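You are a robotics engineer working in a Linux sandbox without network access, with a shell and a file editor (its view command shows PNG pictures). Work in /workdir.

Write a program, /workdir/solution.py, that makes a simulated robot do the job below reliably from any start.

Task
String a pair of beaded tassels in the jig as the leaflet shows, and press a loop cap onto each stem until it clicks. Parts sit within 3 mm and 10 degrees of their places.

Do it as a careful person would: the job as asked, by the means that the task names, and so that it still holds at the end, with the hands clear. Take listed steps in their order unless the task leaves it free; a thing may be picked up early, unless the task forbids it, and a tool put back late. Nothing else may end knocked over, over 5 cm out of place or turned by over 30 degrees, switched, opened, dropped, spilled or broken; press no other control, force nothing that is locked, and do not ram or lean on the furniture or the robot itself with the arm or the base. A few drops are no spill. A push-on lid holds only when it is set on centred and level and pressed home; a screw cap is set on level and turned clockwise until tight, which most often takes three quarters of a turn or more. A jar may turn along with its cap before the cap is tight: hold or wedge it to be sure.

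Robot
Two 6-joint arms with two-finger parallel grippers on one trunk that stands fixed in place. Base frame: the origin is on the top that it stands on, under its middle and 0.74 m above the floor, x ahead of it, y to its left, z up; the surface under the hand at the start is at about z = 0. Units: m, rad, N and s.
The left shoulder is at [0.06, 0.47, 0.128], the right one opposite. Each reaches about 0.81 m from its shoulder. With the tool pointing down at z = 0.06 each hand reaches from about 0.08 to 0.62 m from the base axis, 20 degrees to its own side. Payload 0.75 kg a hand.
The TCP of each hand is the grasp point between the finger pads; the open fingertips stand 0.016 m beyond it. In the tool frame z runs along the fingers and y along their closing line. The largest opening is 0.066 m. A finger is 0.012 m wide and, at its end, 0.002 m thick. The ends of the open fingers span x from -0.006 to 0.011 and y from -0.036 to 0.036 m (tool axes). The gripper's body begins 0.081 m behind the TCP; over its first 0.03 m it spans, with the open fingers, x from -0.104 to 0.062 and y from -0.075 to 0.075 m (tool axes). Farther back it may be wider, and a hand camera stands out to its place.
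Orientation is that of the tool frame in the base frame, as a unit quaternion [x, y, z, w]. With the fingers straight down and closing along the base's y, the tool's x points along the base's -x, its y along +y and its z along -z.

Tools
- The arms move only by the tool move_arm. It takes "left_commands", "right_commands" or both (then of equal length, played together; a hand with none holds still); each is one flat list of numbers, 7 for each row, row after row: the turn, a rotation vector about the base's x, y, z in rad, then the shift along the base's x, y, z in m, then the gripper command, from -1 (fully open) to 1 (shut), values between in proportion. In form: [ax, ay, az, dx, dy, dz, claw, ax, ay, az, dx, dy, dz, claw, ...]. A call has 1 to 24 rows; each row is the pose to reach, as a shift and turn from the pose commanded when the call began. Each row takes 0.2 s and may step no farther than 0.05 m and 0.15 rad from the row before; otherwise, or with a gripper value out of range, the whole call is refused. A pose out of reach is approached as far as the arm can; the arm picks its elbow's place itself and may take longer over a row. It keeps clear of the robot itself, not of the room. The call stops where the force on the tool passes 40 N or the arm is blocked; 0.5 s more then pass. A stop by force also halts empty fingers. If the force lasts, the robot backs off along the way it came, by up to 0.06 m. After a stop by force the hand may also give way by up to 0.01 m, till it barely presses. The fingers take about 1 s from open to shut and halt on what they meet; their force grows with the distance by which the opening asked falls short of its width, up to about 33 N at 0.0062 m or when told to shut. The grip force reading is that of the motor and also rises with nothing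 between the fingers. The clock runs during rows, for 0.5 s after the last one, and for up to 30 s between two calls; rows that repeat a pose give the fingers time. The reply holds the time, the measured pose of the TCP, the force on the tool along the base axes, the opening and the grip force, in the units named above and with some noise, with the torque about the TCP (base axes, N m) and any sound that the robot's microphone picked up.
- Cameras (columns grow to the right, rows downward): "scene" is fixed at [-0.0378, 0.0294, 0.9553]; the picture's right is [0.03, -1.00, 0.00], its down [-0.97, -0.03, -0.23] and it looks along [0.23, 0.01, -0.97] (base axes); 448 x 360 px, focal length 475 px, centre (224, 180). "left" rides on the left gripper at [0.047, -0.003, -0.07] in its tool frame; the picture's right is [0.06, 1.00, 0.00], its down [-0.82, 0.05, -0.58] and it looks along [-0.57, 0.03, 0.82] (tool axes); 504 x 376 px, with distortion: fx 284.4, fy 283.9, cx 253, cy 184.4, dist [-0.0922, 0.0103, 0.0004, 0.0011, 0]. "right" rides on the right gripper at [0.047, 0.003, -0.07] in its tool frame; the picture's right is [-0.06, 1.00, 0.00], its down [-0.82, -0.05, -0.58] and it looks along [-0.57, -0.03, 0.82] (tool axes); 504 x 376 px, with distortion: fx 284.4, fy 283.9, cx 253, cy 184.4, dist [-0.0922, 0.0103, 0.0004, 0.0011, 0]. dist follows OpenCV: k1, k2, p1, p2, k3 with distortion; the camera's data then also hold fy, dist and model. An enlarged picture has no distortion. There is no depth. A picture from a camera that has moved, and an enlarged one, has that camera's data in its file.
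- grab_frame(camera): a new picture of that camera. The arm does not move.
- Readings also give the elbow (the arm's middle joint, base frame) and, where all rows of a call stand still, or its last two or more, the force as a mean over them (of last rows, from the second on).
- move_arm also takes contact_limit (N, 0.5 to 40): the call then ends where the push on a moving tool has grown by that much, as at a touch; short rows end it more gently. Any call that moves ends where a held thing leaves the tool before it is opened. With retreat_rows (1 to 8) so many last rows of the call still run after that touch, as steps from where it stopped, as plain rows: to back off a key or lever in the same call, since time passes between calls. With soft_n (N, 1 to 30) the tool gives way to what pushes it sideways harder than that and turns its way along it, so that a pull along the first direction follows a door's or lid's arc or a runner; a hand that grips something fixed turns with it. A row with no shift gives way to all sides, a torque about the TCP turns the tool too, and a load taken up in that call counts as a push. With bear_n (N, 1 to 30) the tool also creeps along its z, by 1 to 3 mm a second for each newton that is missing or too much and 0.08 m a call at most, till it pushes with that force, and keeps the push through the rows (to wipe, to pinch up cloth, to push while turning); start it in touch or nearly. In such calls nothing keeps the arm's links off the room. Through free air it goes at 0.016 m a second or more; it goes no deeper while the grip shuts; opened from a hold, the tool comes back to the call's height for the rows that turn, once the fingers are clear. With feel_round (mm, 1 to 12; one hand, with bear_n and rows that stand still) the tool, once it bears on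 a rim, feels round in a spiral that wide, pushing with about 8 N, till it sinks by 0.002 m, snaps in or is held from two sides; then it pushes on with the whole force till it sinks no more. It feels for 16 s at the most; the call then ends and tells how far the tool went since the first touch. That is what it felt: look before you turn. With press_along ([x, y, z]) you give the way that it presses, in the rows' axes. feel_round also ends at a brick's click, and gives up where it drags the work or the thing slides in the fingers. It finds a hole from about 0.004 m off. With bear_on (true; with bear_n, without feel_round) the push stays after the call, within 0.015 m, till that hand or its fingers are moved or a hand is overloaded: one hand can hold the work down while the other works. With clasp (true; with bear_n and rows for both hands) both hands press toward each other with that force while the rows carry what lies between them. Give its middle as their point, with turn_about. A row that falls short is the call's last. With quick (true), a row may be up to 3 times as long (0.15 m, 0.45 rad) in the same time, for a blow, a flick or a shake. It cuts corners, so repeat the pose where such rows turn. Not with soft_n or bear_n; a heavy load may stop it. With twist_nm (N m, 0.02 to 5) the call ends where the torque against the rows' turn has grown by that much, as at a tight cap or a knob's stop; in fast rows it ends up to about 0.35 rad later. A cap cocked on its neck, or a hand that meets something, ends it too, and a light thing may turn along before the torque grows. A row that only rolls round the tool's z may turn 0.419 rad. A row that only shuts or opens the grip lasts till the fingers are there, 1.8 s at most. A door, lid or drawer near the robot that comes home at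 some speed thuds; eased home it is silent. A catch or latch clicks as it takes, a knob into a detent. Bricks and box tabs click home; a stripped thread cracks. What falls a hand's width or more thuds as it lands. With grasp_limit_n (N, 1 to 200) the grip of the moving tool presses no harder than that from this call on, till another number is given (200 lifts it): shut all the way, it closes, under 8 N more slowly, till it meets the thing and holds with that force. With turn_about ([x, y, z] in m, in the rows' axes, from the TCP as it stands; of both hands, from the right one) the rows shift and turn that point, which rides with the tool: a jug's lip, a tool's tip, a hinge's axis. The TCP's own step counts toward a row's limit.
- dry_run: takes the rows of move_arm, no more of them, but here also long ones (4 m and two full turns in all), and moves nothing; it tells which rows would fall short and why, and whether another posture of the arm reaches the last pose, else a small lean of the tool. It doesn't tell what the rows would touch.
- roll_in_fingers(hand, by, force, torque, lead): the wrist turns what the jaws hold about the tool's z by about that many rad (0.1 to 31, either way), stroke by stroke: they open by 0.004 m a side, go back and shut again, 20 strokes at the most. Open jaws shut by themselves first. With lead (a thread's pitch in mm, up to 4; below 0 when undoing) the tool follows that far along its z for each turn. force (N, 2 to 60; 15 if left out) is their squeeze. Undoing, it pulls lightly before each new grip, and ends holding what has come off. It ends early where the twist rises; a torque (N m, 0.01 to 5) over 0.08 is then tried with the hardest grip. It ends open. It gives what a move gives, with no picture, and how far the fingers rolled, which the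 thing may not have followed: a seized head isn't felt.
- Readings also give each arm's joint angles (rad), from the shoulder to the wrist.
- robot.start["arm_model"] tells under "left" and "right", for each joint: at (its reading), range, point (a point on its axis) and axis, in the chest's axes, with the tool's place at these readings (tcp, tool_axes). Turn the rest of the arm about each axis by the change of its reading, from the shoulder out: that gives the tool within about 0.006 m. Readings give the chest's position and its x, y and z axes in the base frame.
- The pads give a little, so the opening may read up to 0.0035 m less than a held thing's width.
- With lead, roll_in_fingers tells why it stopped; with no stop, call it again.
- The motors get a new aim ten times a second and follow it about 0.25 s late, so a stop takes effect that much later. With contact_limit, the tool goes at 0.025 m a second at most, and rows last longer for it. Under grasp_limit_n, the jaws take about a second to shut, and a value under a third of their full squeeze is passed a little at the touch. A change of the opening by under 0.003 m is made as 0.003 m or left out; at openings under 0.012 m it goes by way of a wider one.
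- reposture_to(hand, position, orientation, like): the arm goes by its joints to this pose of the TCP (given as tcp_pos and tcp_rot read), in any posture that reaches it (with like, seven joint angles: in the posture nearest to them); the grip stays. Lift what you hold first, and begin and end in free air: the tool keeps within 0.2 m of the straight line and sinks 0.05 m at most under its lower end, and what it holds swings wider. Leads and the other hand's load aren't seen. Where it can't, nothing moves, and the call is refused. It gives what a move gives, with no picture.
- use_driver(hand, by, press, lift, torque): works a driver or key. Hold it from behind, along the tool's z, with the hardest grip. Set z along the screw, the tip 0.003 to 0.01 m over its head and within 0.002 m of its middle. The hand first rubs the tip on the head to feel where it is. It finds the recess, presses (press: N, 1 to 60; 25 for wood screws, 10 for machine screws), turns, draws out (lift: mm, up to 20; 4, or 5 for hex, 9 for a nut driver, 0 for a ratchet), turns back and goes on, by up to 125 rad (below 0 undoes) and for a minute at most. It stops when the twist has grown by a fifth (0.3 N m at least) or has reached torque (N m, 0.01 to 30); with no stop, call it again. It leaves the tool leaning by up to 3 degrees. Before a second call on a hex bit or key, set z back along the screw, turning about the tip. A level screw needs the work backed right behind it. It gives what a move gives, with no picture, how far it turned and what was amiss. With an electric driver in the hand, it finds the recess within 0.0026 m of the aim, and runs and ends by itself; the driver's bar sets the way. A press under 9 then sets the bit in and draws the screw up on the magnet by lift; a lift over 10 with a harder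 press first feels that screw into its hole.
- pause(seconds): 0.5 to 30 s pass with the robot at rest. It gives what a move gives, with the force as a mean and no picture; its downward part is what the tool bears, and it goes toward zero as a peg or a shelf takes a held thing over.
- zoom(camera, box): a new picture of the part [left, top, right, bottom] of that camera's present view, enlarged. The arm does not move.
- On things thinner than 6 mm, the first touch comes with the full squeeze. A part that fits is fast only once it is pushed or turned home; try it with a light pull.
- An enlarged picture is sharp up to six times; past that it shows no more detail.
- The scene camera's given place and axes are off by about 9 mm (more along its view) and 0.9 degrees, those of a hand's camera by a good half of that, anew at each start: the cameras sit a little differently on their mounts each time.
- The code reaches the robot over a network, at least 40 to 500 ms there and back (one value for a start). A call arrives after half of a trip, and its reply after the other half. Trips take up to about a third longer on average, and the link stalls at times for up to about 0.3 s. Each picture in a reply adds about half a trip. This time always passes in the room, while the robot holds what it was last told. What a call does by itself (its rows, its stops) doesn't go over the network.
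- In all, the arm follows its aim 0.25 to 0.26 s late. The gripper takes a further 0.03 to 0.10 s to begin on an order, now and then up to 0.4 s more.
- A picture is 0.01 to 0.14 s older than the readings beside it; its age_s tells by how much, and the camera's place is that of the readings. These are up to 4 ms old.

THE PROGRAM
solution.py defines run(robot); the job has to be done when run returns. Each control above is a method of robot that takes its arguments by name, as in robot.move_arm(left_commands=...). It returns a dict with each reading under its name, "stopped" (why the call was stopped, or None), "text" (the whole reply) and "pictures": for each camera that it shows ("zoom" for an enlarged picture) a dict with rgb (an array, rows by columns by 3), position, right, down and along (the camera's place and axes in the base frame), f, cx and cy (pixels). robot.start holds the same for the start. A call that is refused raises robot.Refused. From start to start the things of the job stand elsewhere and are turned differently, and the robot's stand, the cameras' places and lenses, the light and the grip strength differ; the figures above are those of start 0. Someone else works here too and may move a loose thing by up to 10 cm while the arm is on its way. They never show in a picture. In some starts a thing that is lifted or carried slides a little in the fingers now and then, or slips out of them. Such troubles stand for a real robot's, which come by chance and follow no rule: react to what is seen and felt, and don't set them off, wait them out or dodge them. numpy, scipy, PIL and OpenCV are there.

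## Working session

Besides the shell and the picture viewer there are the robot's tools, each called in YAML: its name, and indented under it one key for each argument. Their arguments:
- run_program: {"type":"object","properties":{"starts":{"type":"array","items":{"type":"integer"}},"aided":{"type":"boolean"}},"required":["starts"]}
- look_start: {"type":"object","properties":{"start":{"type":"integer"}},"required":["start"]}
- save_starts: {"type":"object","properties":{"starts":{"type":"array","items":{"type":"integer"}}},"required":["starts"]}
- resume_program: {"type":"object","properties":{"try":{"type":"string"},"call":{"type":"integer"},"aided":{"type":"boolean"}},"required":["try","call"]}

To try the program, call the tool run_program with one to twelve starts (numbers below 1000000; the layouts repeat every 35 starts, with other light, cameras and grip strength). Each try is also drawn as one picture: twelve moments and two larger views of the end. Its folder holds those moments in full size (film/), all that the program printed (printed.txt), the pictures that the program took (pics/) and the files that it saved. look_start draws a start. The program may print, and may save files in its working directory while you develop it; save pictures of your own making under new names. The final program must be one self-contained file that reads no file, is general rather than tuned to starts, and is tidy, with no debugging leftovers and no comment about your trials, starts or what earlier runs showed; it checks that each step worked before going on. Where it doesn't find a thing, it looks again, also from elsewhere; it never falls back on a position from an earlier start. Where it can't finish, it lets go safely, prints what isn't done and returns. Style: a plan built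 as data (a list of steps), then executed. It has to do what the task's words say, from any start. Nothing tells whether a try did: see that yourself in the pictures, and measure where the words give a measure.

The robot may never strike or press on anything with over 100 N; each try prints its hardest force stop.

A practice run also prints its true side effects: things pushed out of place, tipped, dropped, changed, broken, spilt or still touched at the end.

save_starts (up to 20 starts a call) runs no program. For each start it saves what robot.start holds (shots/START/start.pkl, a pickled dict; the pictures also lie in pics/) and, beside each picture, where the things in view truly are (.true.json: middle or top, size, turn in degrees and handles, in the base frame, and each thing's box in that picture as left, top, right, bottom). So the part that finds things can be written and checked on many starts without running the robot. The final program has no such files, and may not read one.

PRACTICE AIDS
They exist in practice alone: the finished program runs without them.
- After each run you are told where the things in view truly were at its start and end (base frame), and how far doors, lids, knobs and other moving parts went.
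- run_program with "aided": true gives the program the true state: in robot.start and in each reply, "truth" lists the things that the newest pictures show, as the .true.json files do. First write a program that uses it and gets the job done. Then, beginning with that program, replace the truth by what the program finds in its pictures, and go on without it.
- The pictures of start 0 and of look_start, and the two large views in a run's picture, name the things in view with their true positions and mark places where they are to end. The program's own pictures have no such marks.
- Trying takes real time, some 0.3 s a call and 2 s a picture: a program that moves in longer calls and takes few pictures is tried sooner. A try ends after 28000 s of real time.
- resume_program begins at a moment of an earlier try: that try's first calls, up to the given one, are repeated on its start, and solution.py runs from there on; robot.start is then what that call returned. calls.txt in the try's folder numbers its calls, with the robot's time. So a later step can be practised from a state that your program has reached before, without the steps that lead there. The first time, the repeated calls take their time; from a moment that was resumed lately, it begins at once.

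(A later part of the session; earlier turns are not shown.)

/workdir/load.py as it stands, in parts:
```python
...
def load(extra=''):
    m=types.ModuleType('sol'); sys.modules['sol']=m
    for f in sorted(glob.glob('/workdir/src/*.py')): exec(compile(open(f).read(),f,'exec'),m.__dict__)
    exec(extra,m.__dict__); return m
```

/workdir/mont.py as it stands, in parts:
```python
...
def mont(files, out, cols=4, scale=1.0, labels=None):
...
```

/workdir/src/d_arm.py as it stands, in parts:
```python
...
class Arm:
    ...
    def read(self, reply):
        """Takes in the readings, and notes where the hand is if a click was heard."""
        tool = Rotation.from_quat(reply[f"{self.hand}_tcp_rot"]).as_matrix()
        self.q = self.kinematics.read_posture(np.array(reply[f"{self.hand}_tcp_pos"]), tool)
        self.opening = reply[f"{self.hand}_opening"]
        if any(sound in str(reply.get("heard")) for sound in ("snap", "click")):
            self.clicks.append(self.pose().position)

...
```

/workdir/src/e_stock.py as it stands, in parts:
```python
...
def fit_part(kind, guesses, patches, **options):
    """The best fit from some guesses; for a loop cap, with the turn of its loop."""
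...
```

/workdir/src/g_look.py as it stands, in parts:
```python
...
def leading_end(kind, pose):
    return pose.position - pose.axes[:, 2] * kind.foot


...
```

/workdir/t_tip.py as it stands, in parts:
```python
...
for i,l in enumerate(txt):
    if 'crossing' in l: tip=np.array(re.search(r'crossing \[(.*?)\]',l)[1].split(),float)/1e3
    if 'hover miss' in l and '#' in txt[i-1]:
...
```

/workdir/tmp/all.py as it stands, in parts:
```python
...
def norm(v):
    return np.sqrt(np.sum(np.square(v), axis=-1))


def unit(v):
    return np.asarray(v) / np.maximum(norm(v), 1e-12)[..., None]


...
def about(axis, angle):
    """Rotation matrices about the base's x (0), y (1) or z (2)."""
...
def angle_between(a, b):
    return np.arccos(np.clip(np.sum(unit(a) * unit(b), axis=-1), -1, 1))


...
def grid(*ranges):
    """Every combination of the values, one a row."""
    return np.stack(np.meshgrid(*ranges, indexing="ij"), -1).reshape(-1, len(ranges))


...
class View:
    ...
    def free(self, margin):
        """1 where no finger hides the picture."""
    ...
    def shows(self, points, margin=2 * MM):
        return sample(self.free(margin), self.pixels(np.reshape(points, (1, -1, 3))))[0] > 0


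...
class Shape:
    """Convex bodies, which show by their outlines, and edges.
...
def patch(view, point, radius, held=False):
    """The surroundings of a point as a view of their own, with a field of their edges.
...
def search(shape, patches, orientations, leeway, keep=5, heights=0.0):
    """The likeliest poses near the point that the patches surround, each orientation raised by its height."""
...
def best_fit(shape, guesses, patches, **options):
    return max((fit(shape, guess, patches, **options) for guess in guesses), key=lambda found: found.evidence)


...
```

View /workdir/tmp/m.png

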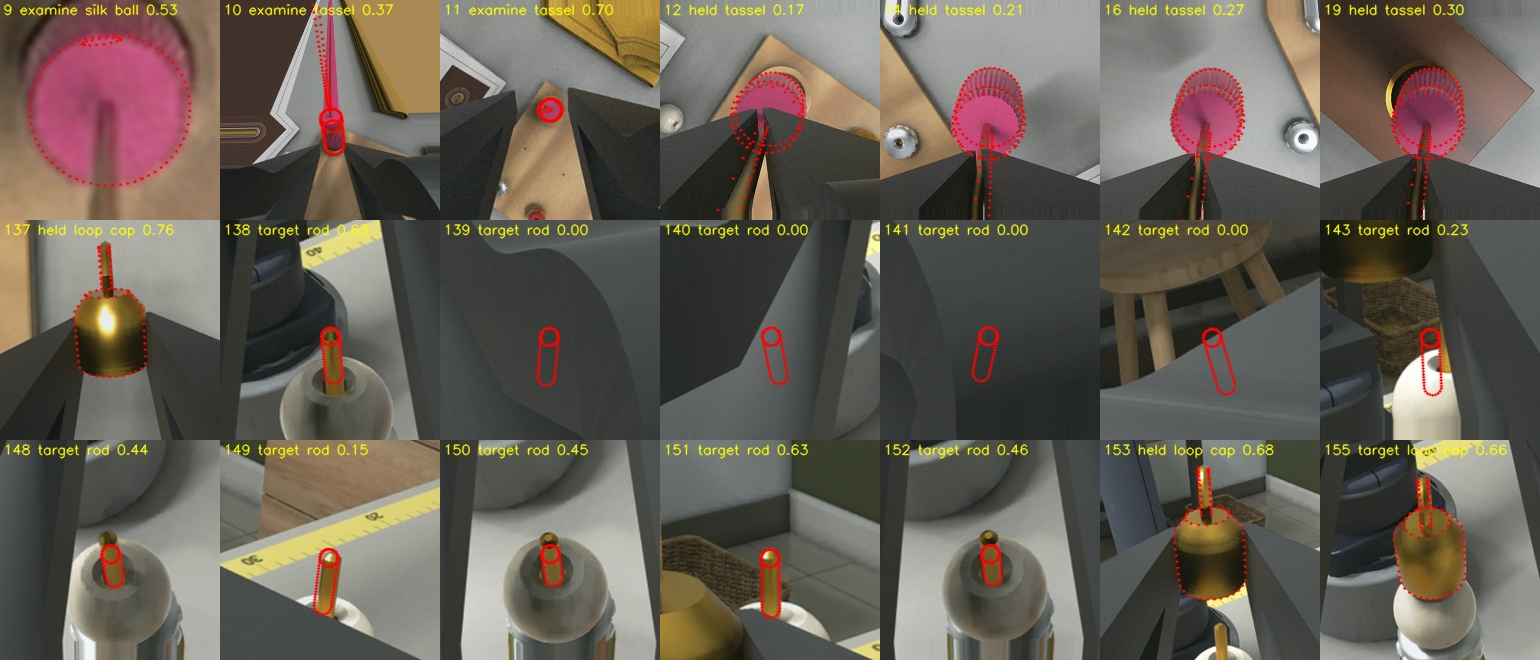

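```bash
cd /workdir && for s in 1 3 11 13; do sed -n "/STEP $s /,/STEP $((s+1)) /p" runs/019_start17/dev.txt | grep -v 'pick\|examine\|grasp\|shut' | cut -d']' -f2- | cut -c1-140; done
```

```text
 STEP 1 set the tassel in place 1
 held tassel #10 0.33 at [-5.   0.6 95.1] moved [0.2 0.5 0.7] turned 1 pitch 6 roll -0 
 target socket #11 0.76 at [163.2 -46.2  39.9] moved [-0.5 -0.1 -0.1]  tilt 2  plain
 target socket #12 0.66 at [162.9 -46.   39.9] moved [-0.8  0.1 -0.1]  tilt 2  plain
 crossing [163.  -46.1  39.6] [0.2]
 held tassel #13 0.36 at [-4.5  0.6 94. ] moved [ 0.6 -0.  -1.1] turned 0 pitch 5 roll -0 
 hover miss [-0.  -0.  -0.5] F [-0.1, 3.0, 3.5] op 1.3  
 down miss [-0.2 -0.3  2. ] F [-0.4, 0.8, 4.7] op 1.3  
 held tassel #14 0.36 at [-2.4  1.4 92.9] moved [ 2.1  0.8 -1.1] turned 3 pitch 2 roll -1 
 held tassel #15 0.32 at [-1.3  1.  92.5] moved [ 1.1 -0.4 -0.4] turned 2 pitch 1 roll -1 
 target socket #16 0.73 at [162.9 -45.9  39.9] moved [-0.1  0.2 -0.1]  tilt 1  plain
 target socket #17 0.70 at [162.9 -46.1  39.9] moved [-0.1  0.  -0.1]  tilt 1  plain
 crossing [163.  -46.   40.1] [0.2]
 held tassel #18 0.36 at [-4.3  0.5 93. ] moved [-3.  -0.5  0.5] turned 5 pitch 6 roll -0 
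 hover miss [ 1.  -0.   1.6] F [0.5, 0.3, -4.8] op 1.3  
 down miss [ 0.3 -0.1  0.8] F [-0.3, 0.8, 4.4] op 1.3  
 held tassel #19 0.38 at [-4.4  1.7 92.4] moved [-0.2  1.2 -0.6] turned 1 pitch 6 roll -1 
 down miss [ 0.5 -0.1 -0.8] F [0.4, 2.9, 3.9] op 1.3  
 down miss [ 0.4 -0.7  1.9] F [0.2, 0.9, 4.0] op 1.3  
 held tassel #20 0.36 at [-4.9  1.2 92.3] moved [-0.4 -0.4 -0.2] turned 1 pitch 7 roll -1 
 target rod #21 0.66 at [163.4 -44.9 178. ] moved [0.4 1.1 0. ]  tilt 0  brass
 done [('pink', 1, 1, 96, 0)]
 STEP 2 set the bell cap in place 1
 STEP 3 set the bell cap in place 0
 held bell cap #31 0.53 at [3.9 0.1 9.2] moved [-0.2  0.5 -0. ] turned 1 pitch 0 roll -0 
 target rod #32 0.68 at [248.6  10.1 178. ] moved [1.2 0.8 0. ]  tilt 0  brass
 target rod #33 0.65 at [248.5  10.2 178. ] moved [ 1.1  0.8 -0. ]  tilt 0  brass
 crossing [248.6  10.1 178. ] [0.]
 held bell cap #34 0.50 at [3.8 0.2 9.2] moved [-0.1  0.1 -0. ] turned 1 pitch 1 roll -0 
 hover miss [-0.3 -0.1  0.5] F [0.3, 0.7, -1.5] op 23.7  
 down miss [-0.   1.9  7.5] F [4.5, -8.8, 4.8] op 23.7  
 held bell cap #35 0.52 at [3.7 0.2 9.3] moved [-0.1  0.   0.1] turned 0 pitch 1 roll -0 
 target rod #36 0.69 at [248.3   9.9 178.1] moved [-0.3 -0.2  0. ]  tilt 1  brass
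 target rod #37 0.68 at [248.5   9.8 178.1] moved [-0.1 -0.3  0. ]  tilt 0  brass
 crossing [248.4   9.9 177.8] [0.1]
 held bell cap #38 0.51 at [3.8 0.2 9.2] moved [ 0.1 -0.  -0.1] turned 0 pitch 1 roll -0 
 hover miss [-0.3 -0.   0.8] F [-2.4, 4.4, -1.5] op 23.7  
 down miss [ 0.  -0.1  1.1] F [6.3, -13.6, 4.5] op 23.7  
 held bell cap #39 0.50 at [3.8 0.2 9.2] moved [ 0.  0. -0.] turned 0 pitch 1 roll -1 
 down miss [-0.1 -0.1 -0.9] F [8.6, -18.8, 4.0] op 23.7  
 down miss [-0.4  0.3 -2.3] F [5.8, -9.3, 3.9] op 23.7  
 held bell cap #40 0.45 at [3.8 0.3 9.2] moved [ 0.  0. -0.] turned 0 pitch 1 roll -1 
 target bell cap #41 0.51 at [248.4   9.3  83.9] moved [-0.  -0.6 -0.1]  tilt 1  brass
 done [('pink', 0, -1, 96, 0), ('bell', 1, -1, 84, 0)]
 STEP 4 set the silk ball in place 0
 STEP 11 set the stone spacer in place 0
 held stone spacer #102 0.71 at [ 4.6 -0.1 13. ] moved [ 1.   0.8 -0.3] turned 1 pitch 1 roll 0 
 target rod #103 0.34 at [245.4  13.9 178. ] moved [-2.4  3.8 -0. ]  tilt 0  plain
 target rod #104 0.56 at [246.7   8.8 178.1] moved [-1.  -1.3  0.1]  tilt 0  plain
 target rod #105 0.76 at [247.2   8.8 178.1] moved [-0.5 -1.4  0. ]  tilt 1  brass
 crossing [247.    8.8 178.1] [0.4]
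 held stone spacer #106 0.72 at [ 4.6  0.1 12.7] moved [ 0.   0.2 -0.3] turned 0 pitch 0 roll -0 
 hover miss [ 0.3 -0.4  1.1] F [-6.8, 15.7, -7.8] op 16.8  
 down miss [-0.3  0.7  8.1] F [3.1, -9.8, 7.3] op 16.8  
 held stone spacer #107 0.70 at [ 4.5  0.2 13.1] moved [-0.1  0.1  0.4] turned 1 pitch 1 roll -1 
 target rod #108 0.65 at [246.7   8.9 178.1] moved [-0.2  0.1  0.1]  tilt 1  brass
 target rod #109 0.58 at [246.8   9.1 178.1] moved [-0.2  0.3  0. ]  tilt 0  plain
 crossing [246.7   8.9 177.9] [0.1]
 held stone spacer #110 0.67 at [ 4.5  0.2 13.2] moved [-0.   0.   0.1] turned 0 pitch 1 roll -1 
 hover miss [-0.3 -0.5 -0. ] F [7.2, -13.8, 2.7] op 16.8  
 down miss [-0.3  0.8 -0.7] F [9.6, -19.3, 4.5] op 16.8  
 held stone spacer #111 0.67 at [ 4.5  0.2 13.2] moved [ 0.  -0.  -0.1] turned 0 pitch 0 roll -1 
 down miss [-1.2  0.9 -3.9] F [3.1, -8.0, 5.1] op 16.8  
 down miss [-0.7  1.3 -2.5] F [2.7, -7.2, 5.0] op 16.8  
 held stone spacer #112 0.62 at [ 4.5  0.2 13.3] moved [-0.   0.   0.1] turned 0 pitch 0 roll -1 
 target stone spacer #113 0.63 at [246.8   9.7 150.3] moved [0.1 0.8 0.3]  tilt 1  plain
 done [('stone', 0, 0, 120, 0), ('drum', 1, -1, 135, 0), ('stone', 0, 0, 151, 0)]
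 STEP 12 set the pearl in place 0
 STEP 13 set the pearl in place 1
 held pearl #123 0.64 at [ 3.1  0.1 10.8] moved [-1.2 -1.1 -1. ] turned 3 pitch -3 roll -1 
 target rod #124 0.71 at [163.  -45.1 177.7] moved [-1.9  0.4  0. ]  tilt 0  brass
 target rod #125 0.61 at [163.2 -45.1 177.7] moved [-1.7  0.5  0. ]  tilt 0  brass
 crossing [163.1 -45.  177.9] [0.1]
 held pearl #126 0.72 at [ 3.   0.  11.1] moved [-0.1 -0.   0.3] turned 0 pitch -3 roll -1 
 hover miss [-0.1  0.3 -0.6] F [-2.5, -12.2, -5.0] op 15.7  
 down miss [0.6 2.1 6. ] F [1.9, 7.2, 14.4] op 15.7  
 held pearl #127 0.70 at [2.5 0.  9.7] moved [-0.5  0.  -1.3] turned 13 pitch -3 roll -14 
 target rod #128 0.68 at [163.  -45.  177.9] moved [-0.1  0.1  0. ]  tilt 0  brass
 target rod #129 0.65 at [163.2 -44.9 177.9] moved [ 0.   0.2 -0. ]  tilt 1  brass
 crossing [163.2 -45.  178.1] [0.1]
 held pearl #130 0.58 at [ 2.7 -0.   9.4] moved [ 0.2 -0.  -0.3] turned 1 pitch -3 roll -13 
 hover miss [-0.4 -0.1 -0.5] F [3.2, 10.0, 3.7] op 15.7  
 down miss [0.1 0.7 0.5] F [-0.1, 0.2, 3.7] op 15.7  
 held pearl #131 0.57 at [ 2.6 -0.   9.6] moved [-0.1  0.   0.2] turned 0 pitch -3 roll -14 
 down miss [-0.1 -0.2  0.9] F [0.3, 1.3, 4.0] op 15.7  
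 held pearl #132 0.56 at [2.6 0.  9.5] moved [ 0.1  0.  -0.1] turned 0 pitch -3 roll -14 
 target pearl #133 0.66 at [163.7 -45.6 161.7] moved [ 0.5 -0.6  0. ]  tilt 0  plain
 done [('drum', 1, 0, 135, 0), ('stone', 1, 1, 150, 0), ('pearl', 1, 0, 162, 0)]
 STEP 14 set the loop cap on 1
```

```bash
cd /workdir && cat > tmp/v1.py <<'P'
from load import load
S=load(); from sol import *
import pickle,cv2
def views(run):
    import glob
    f=open(glob.glob(f'/workdir/runs/{run}*')[0]+'/views.pkl','rb'); out={}
    while True:
        try: x=pickle.load(f)
        except EOFError: return out
        x[4].rgb=cv2.imdecode(x[4].rgb,1); out[x[0]]=x
if __name__=='__main__':
    V=views('019_start17'); ims=[]
    for n in (138,139,140,141,142,143):
        _,tag,nm,f,v,g,_,_=V[n]
        p=g[0]; loc=(p-v.tcp)@v.tool
        print(n,(loc*1e3).round(),'vert',round(angle_between(v.position-p,UP)/DEG),'axis',round(angle_between(p-v.position,v.axes[:,2])/DEG),v.shows(p),v.opening)
        im=v.rgb[...,::-1].copy(); im[v.free(0)==0,2]=160; ims.append(im)
    cv2.imwrite('tmp/m.png',np.vstack([np.hstack(ims[:3]),np.hstack(ims[3:])]))
P
PYTHONPATH=.:$PYTHONPATH python3 tmp/v1.py; ls runs/019_start17/pics | head -5; cat load.py
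```

```text
138 [-19.   3. -15.] vert 50 axis 16 [ True] 0.0122
139 [-15.  37. -17.] vert 54 axis 29 [False] 0.0122
140 [-21. -31. -13.] vert 53 axis 24 [False] 0.0122
141 [-13.  38. -27.] vert 51 axis 34 [False] 0.0122
142 [-32. -71.  29.] vert 66 axis 29 [False] 0.0122
143 [-16.  11.  28.] vert 68 axis 6 [False] 0.0122
000_left.json
000_left.png
000_right.json
000_right.png
000_scene.json
import glob,sys,types
def load(extra=''):
    m=types.ModuleType('sol'); sys.modules['sol']=m
    for f in sorted(glob.glob('/workdir/src/*.py')): exec(compile(open(f).read(),f,'exec'),m.__dict__)
    exec(extra,m.__dict__); return m
```

View /workdir/tmp/m.png

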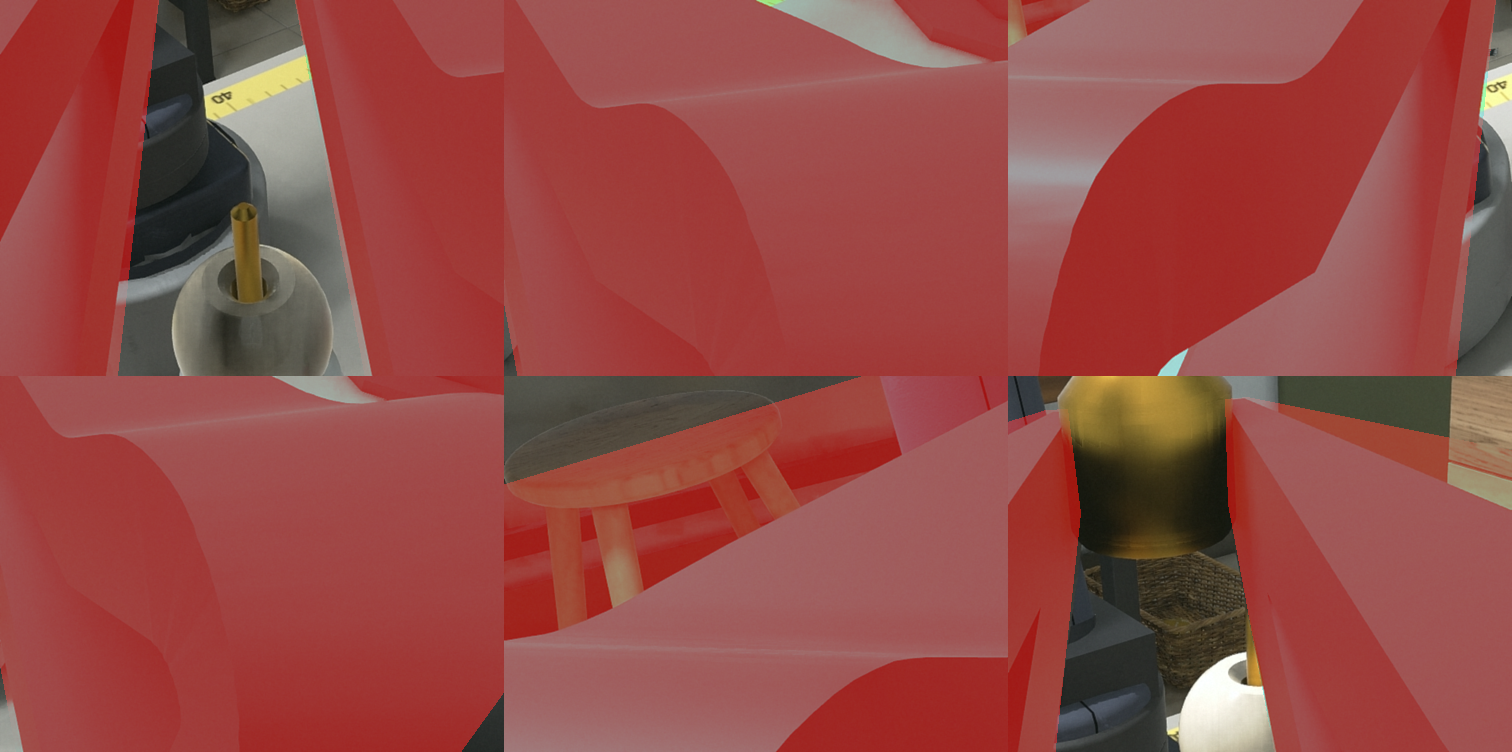

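```bash
cd /workdir && cat > t_rod.py <<'P'
from load import load
S=load(); from sol import *
import pickle,cv2,glob,re,sys
from multiprocessing import Pool
def views(d):
    f=open(d+'/views.pkl','rb'); out={}
    while True:
        try: x=pickle.load(f)
        except Exception: return out
        out[x[0]]=x
def cases(d):
    V=views(d); out=[]; pend=[]; step=-1
    for l in open(d+'/dev.txt'):
        m=re.search(r'\] STEP (\d+)',l)
        if m: step=int(m[1]); pend=[]
        m=re.search(r'target rod #(\d+)',l)
        if m and step>=2: pend.append(int(m[1]))
        m=re.search(r'crossing \[(.*?)\]',l)
        if m and step>=2: ref=np.array(m[1].split(),float)*MM
        if '] done' in l and pend:
            out+=[(d[5:],step,V[n],ref) for n in pend]; pend=[]
    return out
def crowned(shape,kind,drop):
    return Shape(shape.bodies+[b-UP*drop for b in kind.shape.bodies],[kind.shape.edges-np.eye(11)[2]*drop],shape.spacing)
def one(c):
    d,step,(n,tag,nm,f,v,g,_,_),ref=c; v.rgb=cv2.imdecode(v.rgb,1); place=g[0]
    strung=[KINDS[k] for k in STRINGING[:min(step//2,7)]]; bare=TASSEL_LENGTH-sum(k.rise for k in strung)
    shape=rod(min(bare-2*MM,12*MM)); reach=7*MM
    err=lambda p: norm(np.cross(p-v.position,unit(ref-v.position)))*1e3
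    res=[(err(f[0]),f[2])]
    level_view=angle_between(v.position-place,UP)>50*DEG
    k=strung[-1]; guide=crowned(shape,k,bare+k.rise-k.foot) if bare<35*MM else shape
    P=[patch(v,place,shape.extent+reach+8*MM)]
    gs=search(guide,P,[np.eye(3)],[reach,reach,3*MM*level_view],1)
    ff=best_fit(shape,gs,P,widths=(0.6,0.4,0.3,0.25,0.25),leeway=([3*MM,3*MM,(0.3+level_view)*MM],np.multiply([1.5,1.5,10],DEG)))
    res.append((err(ff.position),ff.score))
    return d,step,n,res,angle_between(v.position-place,UP)/DEG
if __name__=='__main__':
    C=[c for d in sorted(sum((glob.glob(f'runs/{a}*') for a in sys.argv[1:]),[])) for c in cases(d)]
    R=Pool(4).map(one,C); print(len(R))
    for d,step,n,res,a in R:
        if any(e>0.6 or s<0.52 for e,s in res): print(d,step,n,round(a),' | '.join(f'{e:.1f} {s:.2f}' for e,s in res))
P
nproc; time python3 t_rod.py 018 019
```

```text
2
174
018_start1 2 21 32 1.1 0.50 | 1.1 0.50
018_start1 2 23 38 0.7 0.51 | 0.8 0.48
018_start3 11 96 27 0.0 0.61 | 0.8 0.23
018_start3 12 103 25 0.1 0.66 | 1.3 0.44
019_start12 4 42 41 2.2 0.52 | 2.2 0.52
019_start12 4 43 7 4.5 0.54 | 4.5 0.54
019_start17 10 95 20 6.2 0.38 | 0.2 0.59
019_start17 11 103 16 5.0 0.34 | 0.2 0.61
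019_start17 14 138 50 1.5 0.63 | 1.5 0.63
019_start17 14 139 54 9.9 0.00 | 9.9 0.00
019_start17 14 140 53 10.7 0.00 | 10.8 0.00
019_start17 14 141 51 5.3 0.00 | 5.7 0.00
019_start17 14 142 66 5.3 0.00 | 4.6 0.00
019_start17 14 143 68 4.3 0.23 | 0.4 0.07
019_start17 14 148 33 0.6 0.44 | 2.2 0.68
019_start17 14 149 64 1.6 0.15 | 1.8 0.13
019_start17 14 150 30 0.4 0.45 | 2.3 0.65
019_start17 14 152 31 0.1 0.46 | 2.2 0.70
019_start21 5 44 7 6.1 0.32 | 6.1 0.32
real	0m4.765s
user	0m7.791s
sys	0m0.866s
```

```bash
cd /workdir && python3 - <<'P'
s=open('t_rod.py').read()
s=s.replace("""    return d,step,n,res""","""    P=[patch(v,place,shape.extent+reach+5*MM)]; gs=[]
    for o in grid([-1,0,1],[-1,0,1],[0])*reach*2/3:
        q=copy.copy(P[0]); q.point=place+o; gs+=search(shape,[q],[np.eye(3)],[reach/3,reach/3,3*MM*level_view],1)
    ff=best_fit(shape,gs,P,widths=(0.6,0.4,0.3,0.25,0.25),leeway=([3*MM,3*MM,(0.3+level_view)*MM],np.multiply([1.5,1.5,10],DEG)))
    res.append((err(ff.position),ff.score))
    return d,step,n,res""")
open('t_rod.py','w').write(s)
P
time python3 t_rod.py 018 019; python3 - <<'P'
import glob; from mont import mont
F=[glob.glob(f'runs/{r}/d{n:03d}_*.jpg')[0] for r,n in [('018_start1',21),('018_start1',22),('018_start1',23)]+[('019_start12',n) for n in range(40,47)]+[('019_start21',n) for n in range(43,47)]]
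mont(F,'tmp/m.png',7)
P
```

```text
174
018_start1 2 21 32 1.1 0.50 | 1.1 0.50 | 1.1 0.50
018_start1 2 23 38 0.7 0.51 | 0.8 0.48 | 0.7 0.51
018_start3 11 96 27 0.0 0.61 | 0.8 0.23 | 0.0 0.62
018_start3 12 103 25 0.1 0.66 | 1.3 0.44 | 0.1 0.66
019_start12 4 42 41 2.2 0.52 | 2.2 0.52 | 2.2 0.51
019_start12 4 43 7 4.5 0.54 | 4.5 0.54 | 4.6 0.53
019_start17 10 95 20 6.2 0.38 | 0.2 0.59 | 0.1 0.59
019_start17 11 103 16 5.0 0.34 | 0.2 0.61 | 0.2 0.61
019_start17 14 138 50 1.5 0.63 | 1.5 0.63 | 1.5 0.63
019_start17 14 139 54 9.9 0.00 | 9.9 0.00 | 6.6 0.00
019_start17 14 140 53 10.7 0.00 | 10.8 0.00 | 3.8 0.00
019_start17 14 141 51 5.3 0.00 | 5.7 0.00 | 5.2 0.00
019_start17 14 142 66 5.3 0.00 | 4.6 0.00 | 3.9 0.00
019_start17 14 143 68 4.3 0.23 | 0.4 0.07 | 4.3 0.23
019_start17 14 148 33 0.6 0.44 | 2.2 0.68 | 0.6 0.44
019_start17 14 149 64 1.6 0.15 | 1.8 0.13 | 1.6 0.15
019_start17 14 150 30 0.4 0.45 | 2.3 0.65 | 2.3 0.66
019_start17 14 152 31 0.1 0.46 | 2.2 0.70 | 2.2 0.70
019_start21 5 44 7 6.1 0.32 | 6.1 0.32 | 0.1 0.54
real	0m15.797s
user	0m29.812s
sys	0m0.799s
```

View /workdir/tmp/m.png

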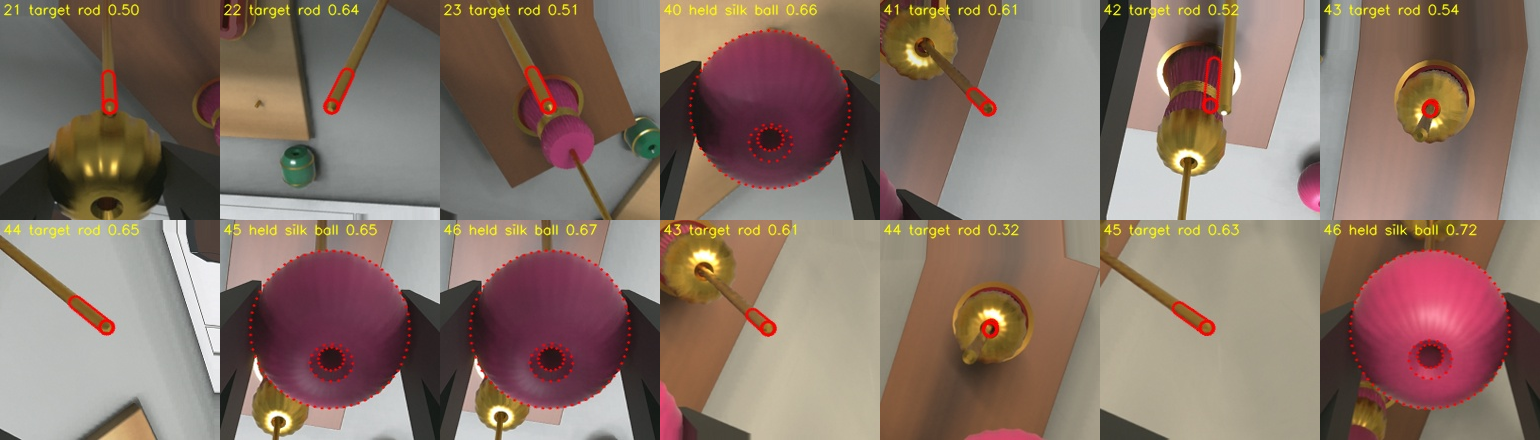

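```bash
cd /workdir && cat > t_ht.py <<'P'
from t_rod import *
def one(c):
    d,(n,tag,nm,f,v,g,_,_)=c; v.rgb=cv2.imdecode(v.rgb,1); held=Pose(*g); kind=KINDS['tassel']; out=[]
    for h in (True,False):
        patches=[patch(v,held.position,40*MM,held=h)]
        options={"leeway":([1.5 * MM, 0.3 * MM, MM], [0.7 * DEG, 3 * DEG, DEG]),"pivot":kind.hold}
        guesses = [Pose(held.position + X * shift + (held.axes - axes)[:, 2] * kind.hold, axes)
                   for shift in (-2 * MM, 2 * MM) for axes in about(1, np.arange(-14, 15, 2) * DEG) @ held.axes]
        found, other = fit(TASSEL, held, patches, **options), fit_part(kind, guesses, patches, **options)
        if other.evidence > found.evidence + 2 + min(angle_between(other.axes[:, 2], held.axes[:, 2]) / (5 * DEG), 3): found = other
        out.append(f'{found.score:.2f} {(leading_end(kind,found)*1e3).round(1)} p{np.arctan2(found.axes[0,2],-found.axes[2,2])/DEG:.1f}')
    return d,n,out
if __name__=='__main__':
    C=[(d[5:],x) for d in sorted(sum((glob.glob(f'runs/{a}*') for a in sys.argv[1:]),[])) for x in views(d).values() if x[1]=='held' and x[2]=='tassel']
    for d,n,o in Pool(2).map(one,C): print(d,n,' | '.join(o))
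P
python3 t_ht.py 019
```

```text
019_start12 2 0.38 [ -7.3   0.4 124.2] p6.1 | 0.37 [ -7.4   0.3 124.7] p6.0
019_start12 5 0.36 [ -5.7   0.4 123.7] p4.9 | 0.37 [ -5.7   0.4 123.7] p4.9
019_start12 6 0.38 [ -5.4  -0.5 123.6] p4.7 | 0.38 [ -5.3  -0.6 123.5] p4.7
019_start12 7 0.36 [ -4.6  -1.1 123.2] p4.3 | 0.35 [ -4.6  -1.1 123.2] p4.3
019_start12 12 0.16 [-27.   -0.9 120.7] p14.4 | 0.16 [-26.7  -0.2 119.9] p14.8
019_start12 14 0.21 [ -7.    0.4 124.1] p5.6 | 0.30 [ -6.7   0.5 123.8] p7.2
019_start12 16 0.25 [ -6.5   0.4 126.4] p5.5 | 0.29 [ -6.3   0.7 126.2] p5.4
019_start12 19 0.30 [ -6.1   0.5 125.2] p5.4 | 0.31 [ -6.1   0.4 125.5] p5.4
019_start12 20 0.31 [ -5.5   1.1 124.6] p5.1 | 0.29 [ -5.4   1.1 124.5] p5.1
019_start12 21 0.33 [ -5.6   0.9 124.8] p5.3 | 0.34 [ -5.1   0.7 124.6] p6.6
019_start17 2 0.27 [ -7.2   0.9 125.1] p5.5 | 0.24 [ -6.8   0.3 124.1] p5.4
019_start17 5 0.29 [ -4.9   1.1 124.7] p3.4 | 0.26 [ -4.8   0.  125. ] p5.4
019_start17 6 0.31 [ -5.8   0.7 125.2] p3.9 | 0.27 [ -5.7   0.7 124.8] p3.9
019_start17 7 0.30 [ -7.1   0.4 124.7] p5.8 | 0.26 [-6.900e+00  1.000e-01  1.248e+02] p5.6
019_start17 10 0.33 [ -8.    0.7 126. ] p5.5 | 0.32 [ -7.9   0.7 125.4] p5.7
019_start17 13 0.34 [ -7.6   0.7 125.5] p5.3 | 0.35 [ -7.4   0.7 124.8] p5.5
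019_start17 14 0.35 [ -3.7   1.9 123.9] p2.3 | 0.36 [ -6.2   1.5 123.6] p4.9
019_start17 15 0.33 [ -1.7   1.4 123.5] p0.7 | 0.36 [ -7.4   0.9 123.8] p5.8
019_start17 18 0.36 [ -7.4   0.6 123.9] p5.8 | 0.36 [ -7.4   0.6 123.8] p5.8
019_start17 19 0.38 [ -7.9   2.2 123.2] p6.4 | 0.38 [ -7.9   2.2 123.2] p6.4
019_start17 20 0.37 [ -8.7   1.6 123. ] p7.0 | 0.38 [ -8.7   1.7 122.9] p7.1
019_start21 2 0.30 [ -6.5  -0.5 124.3] p6.1 | 0.40 [ -6.8  -0.8 125.3] p5.9
019_start21 5 0.36 [ -6.2   0.  123.7] p6.0 | 0.37 [ -6.3  -0.4 124.1] p6.0
019_start21 6 0.41 [ -5.7   0.5 122.8] p6.0 | 0.41 [ -5.7   0.2 122.5] p6.2
019_start21 7 0.35 [ -5.3   0.6 123.2] p5.4 | 0.37 [-4.900e+00 -1.000e-01  1.223e+02] p5.6
019_start21 10 0.35 [ -6.    0.4 124.4] p5.9 | 0.31 [ -6.    0.3 124.4] p6.0
019_start21 13 0.36 [ -5.5   0.2 123.8] p5.6 | 0.35 [-5.500e+00  1.000e-01  1.239e+02] p5.6
019_start21 14 0.37 [-5.600e+00  1.000e-01  1.239e+02] p5.7 | 0.35 [-5.60e+00  1.00e-01  1.24e+02] p5.7
019_start21 15 0.36 [ -6.8   0.3 123.4] p6.9 | 0.36 [ -6.8   0.4 123.3] p6.9
019_start6 2 0.37 [ -9.1   0.3 126.3] p6.6 | 0.37 [ -9.    0.3 126.2] p6.6
019_start6 5 0.37 [-8.900e+00  1.000e-01  1.258e+02] p6.6 | 0.38 [-8.900e+00  1.000e-01  1.257e+02] p6.6
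019_start6 6 0.39 [ -9.2   0.6 125. ] p7.1 | 0.40 [ -9.2   0.5 124.9] p7.1
019_start6 7 0.33 [-10.6   1.  124.7] p8.3 | 0.32 [-10.6   0.8 124.7] p8.4
019_start6 10 0.24 [ -7.5  -0.3 125.2] p6.4 | 0.24 [-7.400e+00 -1.000e-01  1.246e+02] p6.4
019_start6 12 0.40 [ -5.8  -0.  124.2] p5.9 | 0.39 [ -5.8  -0.  124.2] p5.9
019_start6 18 0.37 [ -2.7   0.2 123.6] p3.4 | 0.34 [ -5.6  -0.2 123.9] p6.0
019_start6 19 0.40 [ -3.8  -0.  123.6] p4.4 | 0.40 [ -3.8   0.  123.7] p4.4
019_start6 20 0.39 [ -7.3  -0.6 123.4] p7.8 | 0.40 [ -7.2  -0.6 123.4] p7.8
019_start6 21 0.41 [ -4.5  -0.5 123.1] p5.8 | 0.41 [ -4.5  -0.5 123.1] p5.8
019_start6 25 0.40 [ -4.7  -0.6 123.4] p5.9 | 0.41 [ -4.7  -0.5 123.4] p5.9
019_start6 26 0.41 [ -4.7  -0.7 123.4] p5.8 | 0.41 [ -4.8  -0.6 123.4] p5.9
019_start6 27 0.38 [ -4.2   0.  123.5] p5.1 | 0.38 [ -6.7  -0.6 123.3] p7.6
```

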